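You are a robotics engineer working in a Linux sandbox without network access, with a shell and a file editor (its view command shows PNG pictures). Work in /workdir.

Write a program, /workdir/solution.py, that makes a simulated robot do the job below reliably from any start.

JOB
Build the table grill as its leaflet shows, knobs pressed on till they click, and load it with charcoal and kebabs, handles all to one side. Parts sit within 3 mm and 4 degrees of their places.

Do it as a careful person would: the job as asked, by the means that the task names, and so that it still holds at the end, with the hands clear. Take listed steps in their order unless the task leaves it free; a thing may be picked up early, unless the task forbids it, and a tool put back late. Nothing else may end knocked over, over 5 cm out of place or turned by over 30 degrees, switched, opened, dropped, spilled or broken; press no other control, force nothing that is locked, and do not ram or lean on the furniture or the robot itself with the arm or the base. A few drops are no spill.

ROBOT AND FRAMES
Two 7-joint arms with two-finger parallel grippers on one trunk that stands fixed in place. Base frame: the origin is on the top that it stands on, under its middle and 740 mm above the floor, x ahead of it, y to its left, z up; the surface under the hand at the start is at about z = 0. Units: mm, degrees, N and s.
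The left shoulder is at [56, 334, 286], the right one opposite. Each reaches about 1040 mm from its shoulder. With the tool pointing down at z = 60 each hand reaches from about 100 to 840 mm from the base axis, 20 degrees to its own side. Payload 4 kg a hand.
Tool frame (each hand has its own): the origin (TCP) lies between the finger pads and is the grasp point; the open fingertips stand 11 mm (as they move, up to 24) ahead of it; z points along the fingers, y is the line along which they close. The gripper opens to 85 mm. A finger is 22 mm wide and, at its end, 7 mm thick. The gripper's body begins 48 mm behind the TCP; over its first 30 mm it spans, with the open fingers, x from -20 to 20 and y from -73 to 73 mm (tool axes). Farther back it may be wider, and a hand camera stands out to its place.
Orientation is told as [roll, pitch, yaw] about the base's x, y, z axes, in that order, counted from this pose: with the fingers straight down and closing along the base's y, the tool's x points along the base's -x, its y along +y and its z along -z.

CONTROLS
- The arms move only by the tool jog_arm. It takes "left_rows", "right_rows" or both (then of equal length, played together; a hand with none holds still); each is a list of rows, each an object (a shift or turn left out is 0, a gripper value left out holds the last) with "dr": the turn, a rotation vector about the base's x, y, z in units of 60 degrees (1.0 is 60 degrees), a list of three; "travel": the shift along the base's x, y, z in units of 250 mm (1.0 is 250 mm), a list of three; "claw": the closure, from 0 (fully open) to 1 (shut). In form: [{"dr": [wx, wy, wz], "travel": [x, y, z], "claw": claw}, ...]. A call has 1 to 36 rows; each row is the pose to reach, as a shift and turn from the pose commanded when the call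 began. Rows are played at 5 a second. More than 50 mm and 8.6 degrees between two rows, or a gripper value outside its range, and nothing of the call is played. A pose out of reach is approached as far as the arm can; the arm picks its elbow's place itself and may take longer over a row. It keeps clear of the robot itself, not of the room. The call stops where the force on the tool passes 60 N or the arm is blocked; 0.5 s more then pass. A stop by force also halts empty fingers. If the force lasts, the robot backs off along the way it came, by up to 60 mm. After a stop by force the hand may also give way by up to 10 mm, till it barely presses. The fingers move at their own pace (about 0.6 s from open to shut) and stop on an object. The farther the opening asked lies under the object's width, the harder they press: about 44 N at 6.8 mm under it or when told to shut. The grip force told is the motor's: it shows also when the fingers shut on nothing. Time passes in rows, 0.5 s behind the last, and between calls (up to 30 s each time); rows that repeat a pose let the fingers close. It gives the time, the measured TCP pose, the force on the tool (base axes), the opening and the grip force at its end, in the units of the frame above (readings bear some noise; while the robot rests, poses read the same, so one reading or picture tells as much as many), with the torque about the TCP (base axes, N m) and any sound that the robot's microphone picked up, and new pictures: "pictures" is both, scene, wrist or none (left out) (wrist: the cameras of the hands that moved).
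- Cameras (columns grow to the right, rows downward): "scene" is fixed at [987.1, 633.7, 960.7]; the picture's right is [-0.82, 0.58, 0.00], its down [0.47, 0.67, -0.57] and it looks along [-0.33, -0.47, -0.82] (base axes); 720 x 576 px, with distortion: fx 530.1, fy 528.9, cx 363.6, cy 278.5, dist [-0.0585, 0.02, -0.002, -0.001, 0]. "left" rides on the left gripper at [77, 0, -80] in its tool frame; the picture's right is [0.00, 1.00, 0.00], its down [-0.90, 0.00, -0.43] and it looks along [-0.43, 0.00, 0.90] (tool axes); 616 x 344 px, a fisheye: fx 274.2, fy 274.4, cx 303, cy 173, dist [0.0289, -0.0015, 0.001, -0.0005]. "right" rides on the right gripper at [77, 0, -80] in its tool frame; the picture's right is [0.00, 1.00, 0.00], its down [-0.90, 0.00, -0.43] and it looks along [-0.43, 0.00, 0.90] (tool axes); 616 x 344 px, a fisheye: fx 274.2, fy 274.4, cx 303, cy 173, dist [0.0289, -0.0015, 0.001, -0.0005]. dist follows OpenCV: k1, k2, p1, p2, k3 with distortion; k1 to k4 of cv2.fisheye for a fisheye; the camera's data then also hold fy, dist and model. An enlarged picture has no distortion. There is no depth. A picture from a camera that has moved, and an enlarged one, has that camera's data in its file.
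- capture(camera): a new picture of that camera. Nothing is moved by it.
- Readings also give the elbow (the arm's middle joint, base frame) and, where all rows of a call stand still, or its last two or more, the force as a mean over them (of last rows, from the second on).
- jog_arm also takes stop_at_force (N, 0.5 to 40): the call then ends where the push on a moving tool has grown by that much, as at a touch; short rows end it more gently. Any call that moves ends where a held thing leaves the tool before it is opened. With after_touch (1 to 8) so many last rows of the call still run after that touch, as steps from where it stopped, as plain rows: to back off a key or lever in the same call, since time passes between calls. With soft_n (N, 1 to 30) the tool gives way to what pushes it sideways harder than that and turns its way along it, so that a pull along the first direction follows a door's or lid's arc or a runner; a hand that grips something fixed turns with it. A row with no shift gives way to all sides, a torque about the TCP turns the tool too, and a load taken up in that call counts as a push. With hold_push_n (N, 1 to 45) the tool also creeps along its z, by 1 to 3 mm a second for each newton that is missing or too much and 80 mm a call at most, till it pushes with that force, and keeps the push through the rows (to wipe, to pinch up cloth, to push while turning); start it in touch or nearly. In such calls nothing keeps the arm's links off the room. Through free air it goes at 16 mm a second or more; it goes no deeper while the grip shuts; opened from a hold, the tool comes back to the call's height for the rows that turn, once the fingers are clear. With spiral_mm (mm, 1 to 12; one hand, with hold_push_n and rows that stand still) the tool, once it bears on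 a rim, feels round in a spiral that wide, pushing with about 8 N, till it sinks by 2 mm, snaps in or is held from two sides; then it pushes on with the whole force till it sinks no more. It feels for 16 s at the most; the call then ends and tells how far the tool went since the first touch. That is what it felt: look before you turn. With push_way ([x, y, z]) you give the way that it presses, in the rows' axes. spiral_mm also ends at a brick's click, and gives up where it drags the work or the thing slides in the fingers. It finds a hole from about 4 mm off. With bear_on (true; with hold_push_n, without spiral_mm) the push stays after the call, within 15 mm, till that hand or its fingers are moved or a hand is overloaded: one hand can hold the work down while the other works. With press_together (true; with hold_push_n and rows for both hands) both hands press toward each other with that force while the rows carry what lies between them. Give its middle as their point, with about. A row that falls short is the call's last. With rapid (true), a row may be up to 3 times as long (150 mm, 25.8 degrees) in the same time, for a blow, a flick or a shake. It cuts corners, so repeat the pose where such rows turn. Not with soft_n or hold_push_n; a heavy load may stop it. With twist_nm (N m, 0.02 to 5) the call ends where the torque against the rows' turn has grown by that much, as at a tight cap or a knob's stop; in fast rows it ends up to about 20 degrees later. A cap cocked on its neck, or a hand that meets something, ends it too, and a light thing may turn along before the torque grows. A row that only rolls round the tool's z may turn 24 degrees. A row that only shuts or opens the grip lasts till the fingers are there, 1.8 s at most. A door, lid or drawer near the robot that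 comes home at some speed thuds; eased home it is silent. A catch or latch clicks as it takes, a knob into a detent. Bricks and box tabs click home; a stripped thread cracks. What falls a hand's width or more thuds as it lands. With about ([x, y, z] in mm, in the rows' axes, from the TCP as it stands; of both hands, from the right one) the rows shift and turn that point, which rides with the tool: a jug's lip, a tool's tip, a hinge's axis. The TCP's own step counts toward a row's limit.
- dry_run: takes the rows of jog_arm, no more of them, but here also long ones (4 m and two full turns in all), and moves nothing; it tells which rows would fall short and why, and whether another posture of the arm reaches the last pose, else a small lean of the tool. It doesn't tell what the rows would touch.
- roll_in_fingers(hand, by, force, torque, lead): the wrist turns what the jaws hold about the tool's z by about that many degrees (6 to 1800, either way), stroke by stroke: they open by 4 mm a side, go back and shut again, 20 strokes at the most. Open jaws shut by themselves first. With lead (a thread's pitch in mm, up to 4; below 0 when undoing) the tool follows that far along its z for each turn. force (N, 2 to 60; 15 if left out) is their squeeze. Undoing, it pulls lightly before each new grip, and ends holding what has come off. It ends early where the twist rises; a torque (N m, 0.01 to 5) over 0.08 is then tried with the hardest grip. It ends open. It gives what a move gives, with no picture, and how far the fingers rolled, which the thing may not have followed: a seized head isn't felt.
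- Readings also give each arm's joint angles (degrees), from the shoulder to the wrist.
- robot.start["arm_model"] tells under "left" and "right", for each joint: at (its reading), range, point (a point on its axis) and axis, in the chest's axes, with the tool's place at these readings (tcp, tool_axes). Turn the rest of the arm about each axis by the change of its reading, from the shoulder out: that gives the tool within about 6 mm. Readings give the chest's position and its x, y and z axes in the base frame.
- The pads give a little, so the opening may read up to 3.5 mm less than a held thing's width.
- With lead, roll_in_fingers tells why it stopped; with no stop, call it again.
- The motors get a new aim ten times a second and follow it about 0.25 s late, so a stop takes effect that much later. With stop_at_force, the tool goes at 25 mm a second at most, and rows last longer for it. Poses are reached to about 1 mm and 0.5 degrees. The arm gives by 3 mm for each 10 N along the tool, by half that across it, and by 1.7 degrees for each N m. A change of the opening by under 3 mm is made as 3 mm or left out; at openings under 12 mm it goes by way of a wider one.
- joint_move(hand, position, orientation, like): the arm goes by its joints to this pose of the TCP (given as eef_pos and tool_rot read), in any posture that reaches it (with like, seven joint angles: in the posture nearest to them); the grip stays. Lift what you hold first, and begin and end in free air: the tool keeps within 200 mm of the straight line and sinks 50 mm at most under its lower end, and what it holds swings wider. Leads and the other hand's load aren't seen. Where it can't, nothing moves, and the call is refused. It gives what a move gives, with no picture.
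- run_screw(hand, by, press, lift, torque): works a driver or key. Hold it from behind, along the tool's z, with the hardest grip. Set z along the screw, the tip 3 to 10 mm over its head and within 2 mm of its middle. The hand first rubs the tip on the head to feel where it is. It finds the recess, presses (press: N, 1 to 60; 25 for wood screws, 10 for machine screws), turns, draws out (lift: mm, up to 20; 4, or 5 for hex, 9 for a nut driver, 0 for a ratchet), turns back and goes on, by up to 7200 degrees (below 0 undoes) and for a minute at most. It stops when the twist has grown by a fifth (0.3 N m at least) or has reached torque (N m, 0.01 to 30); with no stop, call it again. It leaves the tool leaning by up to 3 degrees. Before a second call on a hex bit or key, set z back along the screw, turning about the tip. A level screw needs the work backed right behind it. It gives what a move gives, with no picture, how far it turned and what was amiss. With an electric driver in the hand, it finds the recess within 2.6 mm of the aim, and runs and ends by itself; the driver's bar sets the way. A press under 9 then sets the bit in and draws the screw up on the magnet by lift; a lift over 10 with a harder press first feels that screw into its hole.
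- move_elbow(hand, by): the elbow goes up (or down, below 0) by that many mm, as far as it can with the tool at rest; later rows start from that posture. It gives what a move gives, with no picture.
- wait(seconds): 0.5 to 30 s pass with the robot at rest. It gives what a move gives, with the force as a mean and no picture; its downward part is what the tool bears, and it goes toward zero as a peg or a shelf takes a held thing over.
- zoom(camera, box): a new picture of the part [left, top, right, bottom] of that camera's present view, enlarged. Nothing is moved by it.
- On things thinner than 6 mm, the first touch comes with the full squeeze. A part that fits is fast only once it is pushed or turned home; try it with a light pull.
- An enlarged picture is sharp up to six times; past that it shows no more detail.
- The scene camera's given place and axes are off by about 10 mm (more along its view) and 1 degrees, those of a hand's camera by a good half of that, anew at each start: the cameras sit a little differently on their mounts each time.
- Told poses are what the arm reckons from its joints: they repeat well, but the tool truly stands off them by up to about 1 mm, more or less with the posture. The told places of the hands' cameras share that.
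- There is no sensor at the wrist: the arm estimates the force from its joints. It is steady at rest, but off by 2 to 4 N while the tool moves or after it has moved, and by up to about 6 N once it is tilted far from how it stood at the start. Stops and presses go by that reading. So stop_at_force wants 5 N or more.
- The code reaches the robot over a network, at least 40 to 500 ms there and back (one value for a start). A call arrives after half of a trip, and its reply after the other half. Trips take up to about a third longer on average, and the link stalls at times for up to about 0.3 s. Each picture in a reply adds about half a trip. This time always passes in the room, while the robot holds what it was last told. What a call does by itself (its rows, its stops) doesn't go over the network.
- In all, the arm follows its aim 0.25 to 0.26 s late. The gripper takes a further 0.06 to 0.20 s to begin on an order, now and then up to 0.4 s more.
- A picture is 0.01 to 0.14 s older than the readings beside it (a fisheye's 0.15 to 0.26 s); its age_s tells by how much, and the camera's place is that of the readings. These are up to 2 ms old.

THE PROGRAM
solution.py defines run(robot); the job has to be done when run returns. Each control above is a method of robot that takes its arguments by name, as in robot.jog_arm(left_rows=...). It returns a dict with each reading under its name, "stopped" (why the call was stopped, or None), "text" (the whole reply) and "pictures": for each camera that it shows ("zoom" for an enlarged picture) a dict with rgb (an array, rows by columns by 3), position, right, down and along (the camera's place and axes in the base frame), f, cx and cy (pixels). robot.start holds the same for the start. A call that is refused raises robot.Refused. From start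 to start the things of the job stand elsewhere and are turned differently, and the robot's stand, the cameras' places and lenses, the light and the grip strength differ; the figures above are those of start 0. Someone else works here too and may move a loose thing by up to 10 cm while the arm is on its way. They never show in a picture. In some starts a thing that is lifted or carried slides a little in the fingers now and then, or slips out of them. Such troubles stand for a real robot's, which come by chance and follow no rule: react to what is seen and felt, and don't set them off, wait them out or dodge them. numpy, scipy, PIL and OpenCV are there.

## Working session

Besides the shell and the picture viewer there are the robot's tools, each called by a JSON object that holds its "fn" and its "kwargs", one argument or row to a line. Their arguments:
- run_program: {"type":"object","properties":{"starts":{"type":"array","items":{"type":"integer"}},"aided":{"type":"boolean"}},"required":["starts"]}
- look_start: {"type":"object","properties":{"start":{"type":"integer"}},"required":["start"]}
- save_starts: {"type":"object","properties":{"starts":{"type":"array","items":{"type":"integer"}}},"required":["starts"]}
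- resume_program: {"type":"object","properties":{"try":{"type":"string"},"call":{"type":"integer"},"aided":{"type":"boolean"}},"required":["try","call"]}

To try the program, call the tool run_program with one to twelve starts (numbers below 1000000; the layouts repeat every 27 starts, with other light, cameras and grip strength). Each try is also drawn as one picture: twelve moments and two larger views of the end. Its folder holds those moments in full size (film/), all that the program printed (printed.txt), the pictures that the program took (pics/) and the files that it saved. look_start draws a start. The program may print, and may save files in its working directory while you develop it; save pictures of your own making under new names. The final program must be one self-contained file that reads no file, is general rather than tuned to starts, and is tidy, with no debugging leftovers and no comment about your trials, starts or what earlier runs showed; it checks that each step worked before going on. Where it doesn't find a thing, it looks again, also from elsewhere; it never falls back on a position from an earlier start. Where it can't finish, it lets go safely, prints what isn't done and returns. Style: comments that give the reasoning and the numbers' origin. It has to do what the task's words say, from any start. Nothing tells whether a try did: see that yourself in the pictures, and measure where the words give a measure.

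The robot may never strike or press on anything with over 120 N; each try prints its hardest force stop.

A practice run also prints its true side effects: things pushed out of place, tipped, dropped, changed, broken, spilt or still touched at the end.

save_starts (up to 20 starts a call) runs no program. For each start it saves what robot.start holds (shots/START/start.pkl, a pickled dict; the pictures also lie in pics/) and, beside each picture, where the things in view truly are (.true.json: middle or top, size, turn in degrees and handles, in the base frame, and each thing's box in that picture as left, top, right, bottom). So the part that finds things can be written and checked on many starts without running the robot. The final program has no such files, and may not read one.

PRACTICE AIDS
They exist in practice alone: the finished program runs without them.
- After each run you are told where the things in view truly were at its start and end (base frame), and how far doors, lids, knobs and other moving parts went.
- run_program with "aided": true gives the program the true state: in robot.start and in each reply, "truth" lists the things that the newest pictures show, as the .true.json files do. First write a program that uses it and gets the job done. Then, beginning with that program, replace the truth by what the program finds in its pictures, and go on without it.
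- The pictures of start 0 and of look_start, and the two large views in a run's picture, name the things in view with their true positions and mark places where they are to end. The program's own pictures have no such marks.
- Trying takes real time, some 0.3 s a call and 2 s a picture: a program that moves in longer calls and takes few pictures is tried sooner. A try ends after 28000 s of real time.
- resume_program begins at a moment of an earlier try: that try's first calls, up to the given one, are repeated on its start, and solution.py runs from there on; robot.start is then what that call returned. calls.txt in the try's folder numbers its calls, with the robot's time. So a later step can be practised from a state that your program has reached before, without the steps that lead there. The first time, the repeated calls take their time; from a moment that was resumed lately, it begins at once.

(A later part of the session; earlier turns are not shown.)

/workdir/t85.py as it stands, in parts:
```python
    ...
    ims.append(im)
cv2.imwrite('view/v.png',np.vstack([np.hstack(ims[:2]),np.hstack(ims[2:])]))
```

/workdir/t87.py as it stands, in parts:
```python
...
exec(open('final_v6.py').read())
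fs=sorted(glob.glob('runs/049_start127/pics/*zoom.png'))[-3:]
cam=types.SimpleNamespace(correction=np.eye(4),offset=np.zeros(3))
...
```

{"fn": "run_program", "kwargs": {
  "starts": [130,131,132,133,134,135]
}}

```text
start 130: the program ran to its end; ended at 935 s after 407 calls; force stops 0; side effects: none; picture: runs/050_start130/film.png
truly, at the start (base frame, mm): black grill frame middle [587.0, 97.0, 60.0], turned 91.0 degrees; steel ash pan middle [779.0, -248.0, 10.0], turned 81.0 degrees; iron coal grate middle [425.0, 403.0, 13.0], turned 178.0 degrees; long grill wall middle [548.0, -254.0, 55.0], turned 62.0 degrees; short grill wall middle [622.0, -293.0, 55.0], turned 62.0 degrees; long grill wall middle [511.0, -234.0, 55.0], turned 62.0 degrees; short grill wall middle [585.0, -274.0, 55.0], turned 62.0 degrees; charcoal briquette middle [576.0, -94.0, 14.0], turned -82.0 degrees; charcoal briquette middle [816.0, -14.0, 14.0], turned 121.0 degrees; charcoal briquette middle [840.0, 60.0, 14.0], turned 110.0 degrees; charcoal briquette middle [746.0, 222.0, 14.0], turned 133.0 degrees; charcoal briquette middle [735.0, 42.0, 14.0], turned 39.0 degrees; seekh kebab middle [755.0, 309.0, 16.0], turned 88.0 degrees; seekh kebab middle [757.0, 365.0, 16.0], turned 88.0 degrees; seekh kebab middle [759.0, 421.0, 16.0], turned 88.0 degrees; seekh kebab middle [760.0, 477.0, 16.0], turned 88.0 degrees
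truly, at the end (base frame, mm): black grill frame middle [587.0, 97.0, 60.0], turned 91.0 degrees; steel ash pan middle [587.0, 97.0, 28.0], turned 91.0 degrees; iron coal grate middle [587.0, 97.0, 45.0], turned 91.0 degrees; long grill wall middle [522.0, 96.0, 63.0], turned 91.0 degrees; short grill wall middle [590.0, -27.0, 63.0], turned -179.0 degrees; long grill wall middle [652.0, 99.0, 63.0], turned 91.0 degrees; short grill wall middle [585.0, 223.0, 63.0], turned -179.0 degrees; charcoal briquette middle [587.0, 140.0, 56.0], turned 91.0 degrees; charcoal briquette middle [590.0, 13.0, 56.0], turned -89.0 degrees; charcoal briquette middle [588.0, 97.0, 56.0], turned 92.0 degrees; charcoal briquette middle [586.0, 180.0, 56.0], turned -89.0 degrees; charcoal briquette middle [588.0, 56.0, 56.0], turned 91.0 degrees; seekh kebab middle [608.0, 73.0, 98.0], turned 91.0 degrees; seekh kebab middle [609.0, 23.0, 98.0], turned 91.0 degrees; seekh kebab middle [606.0, 172.0, 98.0], turned 91.0 degrees; seekh kebab middle [606.0, 123.0, 98.0], turned 91.0 degrees
Trouble: the right arm was stopped in row 5 (right hand): the held thing left the tool
The grill is built and loaded.

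start 131: the program ran to its end; ended at 1095 s after 427 calls; force stops 0; side effects: none; picture: runs/050_start131/film.png
truly, at the start (base frame, mm): black grill frame middle [508.0, 102.0, 60.0], turned -180.0 degrees; steel ash pan middle [765.0, -236.0, 10.0], turned 96.0 degrees; iron coal grate middle [435.0, 457.0, 13.0], turned 50.0 degrees; long grill wall middle [485.0, -214.0, 55.0], turned 63.0 degrees; short grill wall middle [560.0, -252.0, 55.0], turned 63.0 degrees; long grill wall middle [448.0, -195.0, 55.0], turned 63.0 degrees; short grill wall middle [523.0, -233.0, 55.0], turned 63.0 degrees; charcoal briquette middle [798.0, 202.0, 14.0], turned 91.0 degrees; charcoal briquette middle [653.0, -46.0, 14.0], turned -9.0 degrees; charcoal briquette middle [707.0, 75.0, 14.0], turned -75.0 degrees; charcoal briquette middle [793.0, -60.0, 14.0], turned 3.0 degrees; charcoal briquette middle [692.0, 205.0, 14.0], turned 153.0 degrees; seekh kebab middle [709.0, 326.0, 16.0], turned 93.0 degrees; seekh kebab middle [706.0, 382.0, 16.0], turned 93.0 degrees; seekh kebab middle [702.0, 438.0, 16.0], turned 93.0 degrees; seekh kebab middle [699.0, 494.0, 16.0], turned 93.0 degrees
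truly, at the end (base frame, mm): black grill frame middle [508.0, 102.0, 60.0], turned -180.0 degrees; steel ash pan middle [508.0, 103.0, 28.0], turned 0.0 degrees; iron coal grate middle [508.0, 102.0, 45.0], turned 0.0 degrees; long grill wall middle [508.0, 168.0, 63.0], turned 0.0 degrees; short grill wall middle [633.0, 102.0, 63.0], turned -90.0 degrees; long grill wall middle [508.0, 38.0, 63.0], turned 0.0 degrees; short grill wall middle [383.0, 103.0, 63.0], turned 90.0 degrees; charcoal briquette middle [466.0, 103.0, 56.0], turned 1.0 degrees; charcoal briquette middle [551.0, 102.0, 56.0], turned 0.0 degrees; charcoal briquette middle [508.0, 102.0, 56.0], turned -179.0 degrees; charcoal briquette middle [593.0, 102.0, 56.0], turned 1.0 degrees; charcoal briquette middle [425.0, 101.0, 56.0], turned -180.0 degrees; seekh kebab middle [533.0, 83.0, 98.0], turned 0.0 degrees; seekh kebab middle [433.0, 81.0, 98.0], turned 0.0 degrees; seekh kebab middle [584.0, 83.0, 98.0], turned 0.0 degrees; seekh kebab middle [483.0, 84.0, 98.0], turned 0.0 degrees
Trouble: a pan isn't where it was
The grill is built and loaded.

start 132: the program ran to its end; ended at 872 s after 398 calls; force stops 0; side effects: none; picture: runs/050_start132/film.png
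truly, at the start (base frame, mm): black grill frame middle [457.0, 104.0, 60.0], turned -94.0 degrees; steel ash pan middle [769.0, -213.0, 10.0], turned 92.0 degrees; iron coal grate middle [448.0, 429.0, 13.0], turned 107.0 degrees; long grill wall middle [579.0, -257.0, 55.0], turned 101.0 degrees; short grill wall middle [661.0, -242.0, 55.0], turned 101.0 degrees; long grill wall middle [537.0, -265.0, 55.0], turned 101.0 degrees; short grill wall middle [620.0, -250.0, 55.0], turned 101.0 degrees; charcoal briquette middle [660.0, -83.0, 14.0], turned -120.0 degrees; charcoal briquette middle [755.0, -44.0, 14.0], turned 105.0 degrees; charcoal briquette middle [688.0, 97.0, 14.0], turned 82.0 degrees; charcoal briquette middle [777.0, 44.0, 14.0], turned 90.0 degrees; charcoal briquette middle [703.0, 188.0, 14.0], turned 98.0 degrees; seekh kebab middle [684.0, 316.0, 16.0], turned 86.0 degrees; seekh kebab middle [688.0, 372.0, 16.0], turned 86.0 degrees; seekh kebab middle [692.0, 428.0, 16.0], turned 86.0 degrees; seekh kebab middle [696.0, 484.0, 16.0], turned 86.0 degrees
truly, at the end (base frame, mm): black grill frame middle [457.0, 104.0, 60.0], turned -94.0 degrees; steel ash pan middle [458.0, 104.0, 28.0], turned -94.0 degrees; iron coal grate middle [458.0, 104.0, 45.0], turned -94.0 degrees; long grill wall middle [522.0, 100.0, 63.0], turned -94.0 degrees; short grill wall middle [449.0, -21.0, 63.0], turned 176.0 degrees; long grill wall middle [393.0, 109.0, 63.0], turned -94.0 degrees; short grill wall middle [465.0, 229.0, 63.0], turned 176.0 degrees; charcoal briquette middle [458.0, 104.0, 56.0], turned -94.0 degrees; charcoal briquette middle [451.0, 21.0, 56.0], turned -94.0 degrees; charcoal briquette middle [461.0, 146.0, 56.0], turned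 86.0 degrees; charcoal briquette middle [454.0, 63.0, 56.0], turned 86.0 degrees; charcoal briquette middle [463.0, 188.0, 56.0], turned 86.0 degrees; seekh kebab middle [476.0, 79.0, 98.0], turned 86.0 degrees; seekh kebab middle [473.0, 28.0, 98.0], turned 86.0 degrees; seekh kebab middle [482.0, 178.0, 98.0], turned 86.0 degrees; seekh kebab middle [479.0, 127.0, 98.0], turned 86.0 degrees
Trouble: the left arm was stopped in row 4 (left hand): the held thing left the tool
The grill is built and loaded.

start 133: the program ran to its end; ended at 828 s after 376 calls; force stops 0; side effects: none; picture: runs/050_start133/film.png
truly, at the start (base frame, mm): black grill frame middle [539.0, 91.0, 60.0], turned 92.0 degrees; steel ash pan middle [762.0, -242.0, 10.0], turned 90.0 degrees; iron coal grate middle [471.0, 378.0, 13.0], turned 92.0 degrees; long grill wall middle [580.0, -201.0, 55.0], turned 91.0 degrees; short grill wall middle [664.0, -200.0, 55.0], turned 91.0 degrees; long grill wall middle [538.0, -202.0, 55.0], turned 91.0 degrees; short grill wall middle [622.0, -201.0, 55.0], turned 91.0 degrees; charcoal briquette middle [785.0, -7.0, 14.0], turned -169.0 degrees; charcoal briquette middle [693.0, 15.0, 14.0], turned -100.0 degrees; charcoal briquette middle [672.0, 111.0, 14.0], turned -168.0 degrees; charcoal briquette middle [755.0, 130.0, 14.0], turned -39.0 degrees; charcoal briquette middle [801.0, 227.0, 14.0], turned 95.0 degrees; seekh kebab middle [709.0, 330.0, 16.0], turned 96.0 degrees; seekh kebab middle [703.0, 386.0, 16.0], turned 96.0 degrees; seekh kebab middle [697.0, 441.0, 16.0], turned 96.0 degrees; seekh kebab middle [691.0, 497.0, 16.0], turned 96.0 degrees
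truly, at the end (base frame, mm): black grill frame middle [539.0, 91.0, 60.0], turned 92.0 degrees; steel ash pan middle [539.0, 92.0, 28.0], turned 92.0 degrees; iron coal grate middle [540.0, 92.0, 45.0], turned -88.0 degrees; long grill wall middle [605.0, 93.0, 63.0], turned 92.0 degrees; short grill wall middle [544.0, -33.0, 63.0], turned -178.0 degrees; long grill wall middle [474.0, 89.0, 63.0], turned -88.0 degrees; short grill wall middle [534.0, 217.0, 63.0], turned 2.0 degrees; charcoal briquette middle [539.0, 91.0, 56.0], turned -88.0 degrees; charcoal briquette middle [535.0, 176.0, 56.0], turned 92.0 degrees; charcoal briquette middle [542.0, 7.0, 56.0], turned 92.0 degrees; charcoal briquette middle [541.0, 49.0, 56.0], turned -88.0 degrees; charcoal briquette middle [538.0, 133.0, 56.0], turned -88.0 degrees; seekh kebab middle [558.0, 116.0, 98.0], turned 92.0 degrees; seekh kebab middle [561.0, 18.0, 98.0], turned 92.0 degrees; seekh kebab middle [557.0, 167.0, 98.0], turned 92.0 degrees; seekh kebab middle [560.0, 67.0, 98.0], turned 92.0 degrees
The grill is built and loaded.

start 134: the program ran to its end; ended at 911 s after 363 calls; force stops 0; side effects: none; picture: runs/050_start134/film.png
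truly, at the start (base frame, mm): black grill frame middle [519.0, 67.0, 60.0], turned 89.0 degrees; steel ash pan middle [762.0, -307.0, 10.0], turned 84.0 degrees; iron coal grate middle [472.0, 407.0, 13.0], turned -80.0 degrees; long grill wall middle [573.0, -212.0, 55.0], turned 90.0 degrees; short grill wall middle [657.0, -212.0, 55.0], turned 90.0 degrees; long grill wall middle [531.0, -212.0, 55.0], turned 90.0 degrees; short grill wall middle [615.0, -212.0, 55.0], turned 90.0 degrees; charcoal briquette middle [725.0, -146.0, 14.0], turned -60.0 degrees; charcoal briquette middle [804.0, -76.0, 14.0], turned 169.0 degrees; charcoal briquette middle [710.0, 233.0, 14.0], turned 70.0 degrees; charcoal briquette middle [781.0, 101.0, 14.0], turned 72.0 degrees; charcoal briquette middle [777.0, 205.0, 14.0], turned 180.0 degrees; seekh kebab middle [686.0, 320.0, 16.0], turned 87.0 degrees; seekh kebab middle [689.0, 376.0, 16.0], turned 87.0 degrees; seekh kebab middle [692.0, 432.0, 16.0], turned 87.0 degrees; seekh kebab middle [695.0, 488.0, 16.0], turned 87.0 degrees
truly, at the end (base frame, mm): black grill frame middle [519.0, 67.0, 60.0], turned 89.0 degrees; steel ash pan middle [518.0, 67.0, 28.0], turned 89.0 degrees; iron coal grate middle [518.0, 67.0, 45.0], turned 89.0 degrees; long grill wall middle [454.0, 68.0, 63.0], turned -91.0 degrees; short grill wall middle [516.0, -57.0, 63.0], turned 179.0 degrees; long grill wall middle [584.0, 66.0, 63.0], turned 89.0 degrees; short grill wall middle [521.0, 193.0, 63.0], turned -1.0 degrees; charcoal briquette middle [517.0, 26.0, 56.0], turned 89.0 degrees; charcoal briquette middle [520.0, 109.0, 56.0], turned 89.0 degrees; charcoal briquette middle [517.0, -17.0, 56.0], turned -91.0 degrees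; charcoal briquette middle [520.0, 67.0, 56.0], turned -91.0 degrees; charcoal briquette middle [521.0, 151.0, 56.0], turned -91.0 degrees; seekh kebab middle [537.0, 42.0, 98.0], turned 88.0 degrees; seekh kebab middle [540.0, 142.0, 98.0], turned 89.0 degrees; seekh kebab middle [537.0, -8.0, 98.0], turned 89.0 degrees; seekh kebab middle [540.0, 91.0, 98.0], turned 89.0 degrees
The grill is built and loaded.

start 135: the program ran to its end; ended at 892 s after 370 calls; force stops 0; side effects: none; picture: runs/050_start135/film.png
truly, at the start (base frame, mm): black grill frame middle [524.0, 100.0, 60.0], turned 94.0 degrees; steel ash pan middle [761.0, -270.0, 10.0], turned 88.0 degrees; iron coal grate middle [460.0, 417.0, 13.0], turned 78.0 degrees; long grill wall middle [547.0, -181.0, 55.0], turned 106.0 degrees; short grill wall middle [628.0, -158.0, 55.0], turned 106.0 degrees; long grill wall middle [507.0, -192.0, 55.0], turned 106.0 degrees; short grill wall middle [588.0, -170.0, 55.0], turned 106.0 degrees; charcoal briquette middle [805.0, -66.0, 14.0], turned -49.0 degrees; charcoal briquette middle [724.0, -65.0, 14.0], turned -52.0 degrees; charcoal briquette middle [781.0, 94.0, 14.0], turned -36.0 degrees; charcoal briquette middle [662.0, 40.0, 14.0], turned -80.0 degrees; charcoal briquette middle [800.0, 182.0, 14.0], turned -27.0 degrees; seekh kebab middle [699.0, 337.0, 16.0], turned 86.0 degrees; seekh kebab middle [702.0, 393.0, 16.0], turned 86.0 degrees; seekh kebab middle [706.0, 449.0, 16.0], turned 86.0 degrees; seekh kebab middle [710.0, 505.0, 16.0], turned 86.0 degrees
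truly, at the end (base frame, mm): black grill frame middle [524.0, 100.0, 60.0], turned 94.0 degrees; steel ash pan middle [524.0, 99.0, 28.0], turned 94.0 degrees; iron coal grate middle [524.0, 100.0, 45.0], turned 95.0 degrees; long grill wall middle [459.0, 95.0, 63.0], turned -86.0 degrees; short grill wall middle [534.0, -25.0, 63.0], turned -176.0 degrees; long grill wall middle [589.0, 104.0, 63.0], turned 94.0 degrees; short grill wall middle [514.0, 224.0, 63.0], turned 4.0 degrees; charcoal briquette middle [527.0, 58.0, 56.0], turned 95.0 degrees; charcoal briquette middle [529.0, 16.0, 56.0], turned -85.0 degrees; charcoal briquette middle [518.0, 183.0, 56.0], turned 94.0 degrees; charcoal briquette middle [521.0, 142.0, 56.0], turned -86.0 degrees; charcoal briquette middle [524.0, 100.0, 56.0], turned -86.0 degrees; seekh kebab middle [542.0, 126.0, 98.0], turned 94.0 degrees; seekh kebab middle [550.0, 27.0, 98.0], turned 94.0 degrees; seekh kebab middle [539.0, 176.0, 98.0], turned 94.0 degrees; seekh kebab middle [545.0, 76.0, 98.0], turned 94.0 degrees
The grill is built and loaded.
```

```bash
cd /workdir; cmp solution.py final_v6.py && echo same; cat > t88.py <<'E'
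import numpy as np
# frame; pan; grate; 2 long; 2 short; 5 briquettes; 4 kebabs: x y yaw
D={124:"551 62 89;551 62 89;552 62 89;486 63 -91;616 61 89;549 -62 179;553 187 -1;552 147 89;551 21 -91;550 62 89;553 104 -91;550 -21 89;570 -13 89;571 86 89;572 137 89;571 38 89",
126:"550 80 90;550 80 90;551 80 -90;615 81 90;484 80 -90;550 -44 -180;550 205 180;551 122 -90;549 164 90;550 -4 -90;551 39 -90;550 80 -90;570 56 90;571 155 90;570 5 90;570 105 90",
127:"481 75 -104;482 75 76;481 76 76;418 92 -104;545 60 -104;512 197 166;450 -46 166;461 -6 76;502 157 76;481 76 -104;471 35 -104;493 116 76;495 46 75;483 -2 76;519 144 76;507 95 73",
128:"550 80 90;550 80 90;550 80 90;485 80 -90;615 80 90;549 205 0;550 -45 180;550 80 -90;550 164 90;550 -3 91;550 121 -90;550 38 -90;570 154 90;570 5 90;570 56 90;570 104 90",
129:"542 57 91;542 57 91;542 57 -89;477 56 -89;607 58 91;544 -67 -179;540 182 1;542 99 91;541 57 91;543 -27 91;543 15 91;541 141 90;561 83 91;563 -17 91;562 133 91;562 33 91",
130:"587 97 91;587 97 91;587 97 91;522 96 91;652 99 91;590 -27 -179;585 223 -179;587 140 91;590 13 -89;588 97 92;586 180 -89;588 56 91;608 73 91;609 23 91;606 172 91;606 123 91",
131:"508 102 -180;508 103 0;508 102 0;508 168 0;508 38 0;633 102 -90;383 103 90;466 103 1;551 102 0;508 102 -179;593 102 1;425 101 -180;533 83 0;433 81 0;584 83 0;483 84 0",
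132:"457 104 -94;458 104 -94;458 104 -94;522 100 -94;393 109 -94;449 -21 176;465 229 176;458 104 -94;451 21 -94;461 146 86;454 63 86;463 188 86;476 79 86;473 28 86;482 178 86;479 127 86",
133:"539 91 92;539 92 92;540 92 -88;605 93 92;474 89 -88;544 -33 -178;534 217 2;539 91 -88;535 176 92;542 7 92;541 49 -88;538 133 -88;558 116 92;561 18 92;557 167 92;560 67 92",
134:"519 67 89;518 67 89;518 67 89;454 68 -91;584 66 89;516 -57 179;521 193 -1;517 26 89;520 109 89;517 -17 -91;520 67 -91;521 151 -91;537 42 88;540 142 89;537 -8 89;540 91 89",
135:"524 100 94;524 99 94;524 100 95;459 95 -86;589 104 94;534 -25 -176;514 224 4;527 58 95;529 16 -85;518 183 94;521 142 -86;524 100 -86;542 126 94;550 27 94;539 176 94;545 76 94"}
S=np.array([(0,0),(0,65),(0,-65),(125,0),(-125,0)]+[(u,0) for u in(42,-42,84,-84)]+[(u,v) for u in(25,-25,75,-75) for v in(19.5,-19.5)])
for k,s in D.items():
    a=np.array([r.split() for r in s.split(';')],float);f=a[0]
    z=((a[1:,0]-f[0])+1j*(a[1:,1]-f[1]))*np.exp(-1j*np.radians(f[2]))
    e=np.abs(z[:,None]-(S[:,0]+1j*S[:,1])).min(1);ang=np.abs((a[1:,2]-f[2]+45)%90-45)
    print(k,'max shift %.1f'%e.max(),'max turn %d'%ang.max(),'handles one side',len(set(np.sign(z[-4:].imag)))==1)
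E
python t88.py; python - <<'E'
import cv2,numpy as np,glob
ims=[]
for d in sorted(glob.glob('runs/049_*')+glob.glob('runs/050_*')):
    f=sorted(glob.glob(d+'/pics/*zoom.png'))[-1];i=cv2.imread(f);s=480/max(i.shape[:2]);i=cv2.resize(i,None,fx=s,fy=s,interpolation=cv2.INTER_AREA)
    i=np.pad(i,((0,480-i.shape[0]),(0,480-i.shape[1]),(0,0)));cv2.putText(i,d[-3:],(5,25),0,.8,(0,0,255),2);ims.append(i)
cv2.imwrite('view/v.png',np.vstack([np.hstack(ims[k:k+4]) for k in (0,4,8)]))
E
```

```text
same
124 max shift 1.6 max turn 0 handles one side True
126 max shift 1.5 max turn 0 handles one side True
127 max shift 1.9 max turn 3 handles one side True
128 max shift 1.1 max turn 1 handles one side True
129 max shift 1.9 max turn 1 handles one side True
130 max shift 1.5 max turn 1 handles one side True
131 max shift 1.5 max turn 1 handles one side True
132 max shift 1.8 max turn 0 handles one side True
133 max shift 1.5 max turn 0 handles one side True
134 max shift 1.6 max turn 1 handles one side True
135 max shift 1.5 max turn 1 handles one side True
```

View /workdir/view/v.png

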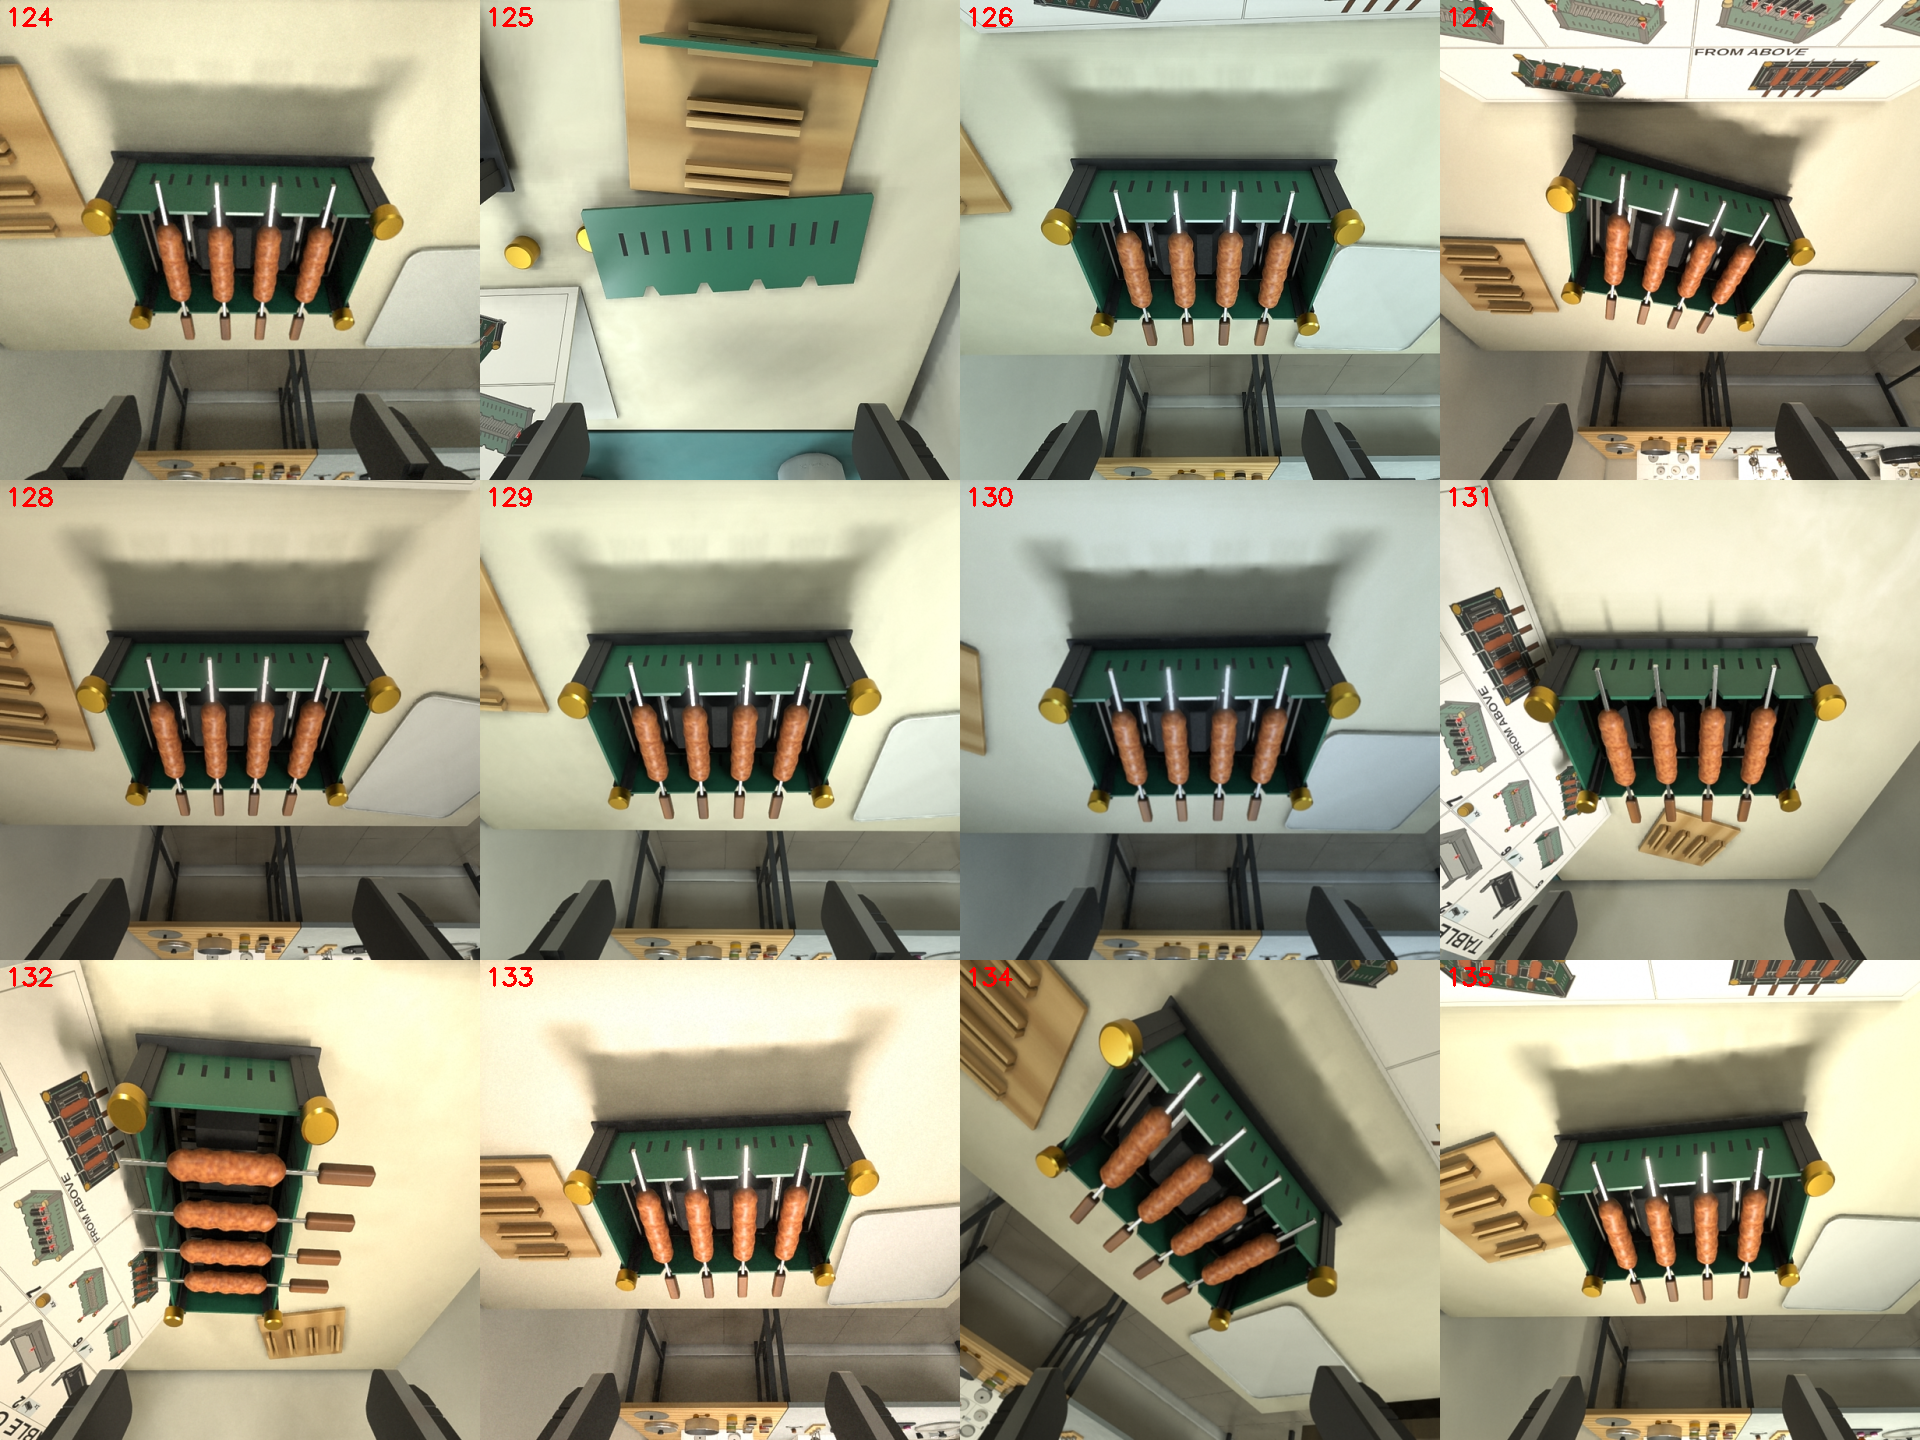

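```bash
cd /workdir; python - <<'E'
import cv2,numpy as np,glob
fs=sorted(glob.glob('runs/049_start127/pics/*zoom.png'))[-3:]
out=[]
for f,(x0,y0,x1,y1) in zip(fs,[(190,240,520,470),(160,160,490,460),(200,220,480,470)]):
    i=cv2.imread(f);s=i.shape[1]/660;c=i[int(y0*s):int(y1*s),int(x0*s):int(x1*s)];k=700/c.shape[0]
    out.append(cv2.resize(c,None,fx=k,fy=k,interpolation=cv2.INTER_CUBIC)[:700])
cv2.imwrite('view/v.png',np.hstack([np.pad(o,((0,700-o.shape[0]),(0,0),(0,0))) for o in out]))
E
cat runs/049_start127/calls.txt | awk '{print $1,$2,$4}' | sed -n '315,432p' | tr '\n' ';'
```

```text
315 808.9 zoom;316 809.3 zoom;317 814.3 jog_arm;318 818.6 jog_arm;319 818.9 zoom;320 819.4 capture;321 822.8 jog_arm;322 823.1 zoom;323 823.6 capture;324 831.2 jog_arm;325 831.5 zoom;326 832.0 capture;327 846.4 jog_arm;328 846.7 zoom;329 850.4 jog_arm;330 850.7 zoom;331 852.5 jog_arm;332 857.0 jog_arm;333 857.3 zoom;334 857.8 zoom;335 859.5 jog_arm;336 865.5 jog_arm;337 867.0 jog_arm;338 868.5 jog_arm;339 868.8 zoom;340 869.3 zoom;341 874.8 jog_arm;342 875.1 zoom;343 878.7 jog_arm;344 879.0 zoom;345 880.6 jog_arm;346 885.6 jog_arm;347 885.9 zoom;348 886.4 zoom;349 888.1 jog_arm;350 894.3 jog_arm;351 895.7 jog_arm;352 897.1 jog_arm;353 897.4 zoom;354 897.9 zoom;355 903.4 jog_arm;356 903.7 zoom;357 907.3 jog_arm;358 907.6 zoom;359 910.0 jog_arm;360 914.5 jog_arm;361 914.8 zoom;362 915.3 zoom;363 917.0 jog_arm;364 923.1 jog_arm;365 924.5 jog_arm;366 925.9 jog_arm;367 926.2 zoom;368 926.7 zoom;369 932.5 jog_arm;370 932.9 zoom;371 936.4 jog_arm;372 936.8 zoom;373 938.5 jog_arm;374 940.6 jog_arm;375 941.8 jog_arm;376 943.0 jog_arm;377 947.5 jog_arm;378 947.8 capture;379 951.4 jog_arm;380 951.7 capture;381 959.8 jog_arm;382 960.1 capture;383 963.7 jog_arm;384 964.0 capture;385 967.6 jog_arm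;386 972.6 jog_arm;387 973.0 capture;388 977.0 jog_arm;389 977.3 capture;390 985.1 jog_arm;391 985.5 capture;392 989.1 jog_arm;393 989.4 capture;394 992.8 jog_arm;395 993.1 zoom;396 1004.7 jog_arm;397 1005.0 zoom;398 1005.5 capture;399 1013.8 jog_arm;400 1017.6 jog_arm;401 1017.9 zoom;402 1018.4 capture;403 1022.8 jog_arm;404 1023.1 zoom;405 1023.6 capture;406 1032.2 jog_arm;407 1032.5 zoom;408 1036.1 jog_arm;409 1036.4 zoom;410 1038.2 jog_arm;411 1043.2 jog_arm;412 1043.5 zoom;413 1044.0 zoom;414 1045.8 jog_arm;415 1051.8 jog_arm;416 1053.7 jog_arm;417 1055.1 jog_arm;418 1055.4 zoom;419 1055.9 zoom;420 1062.0 jog_arm;421 1062.3 zoom;422 1062.8 capture;423 1071.0 jog_arm;424 1076.9 jog_arm;425 1077.2 zoom;426 1077.7 capture;427 1081.1 jog_arm;428 1081.4 zoom;429 1081.9 capture;430 1086.8 jog_arm;431 1088.0 jog_arm;432 1092.3 jog_arm;
```

View /workdir/view/v.png

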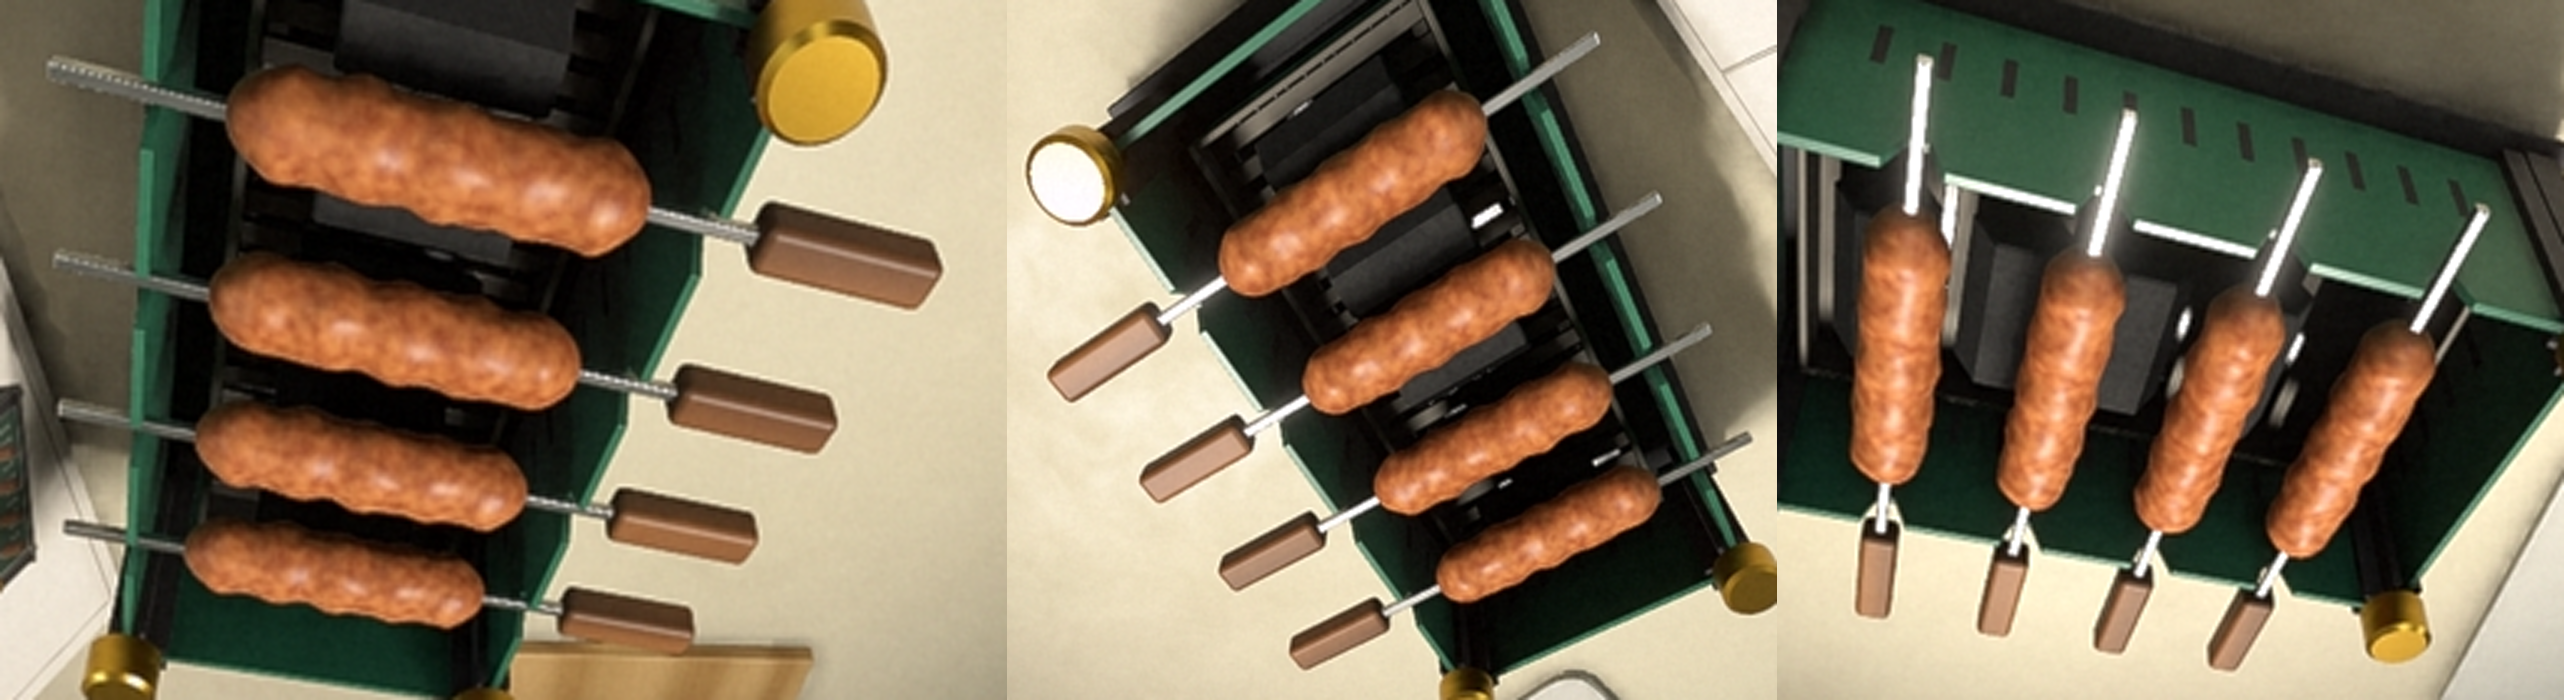

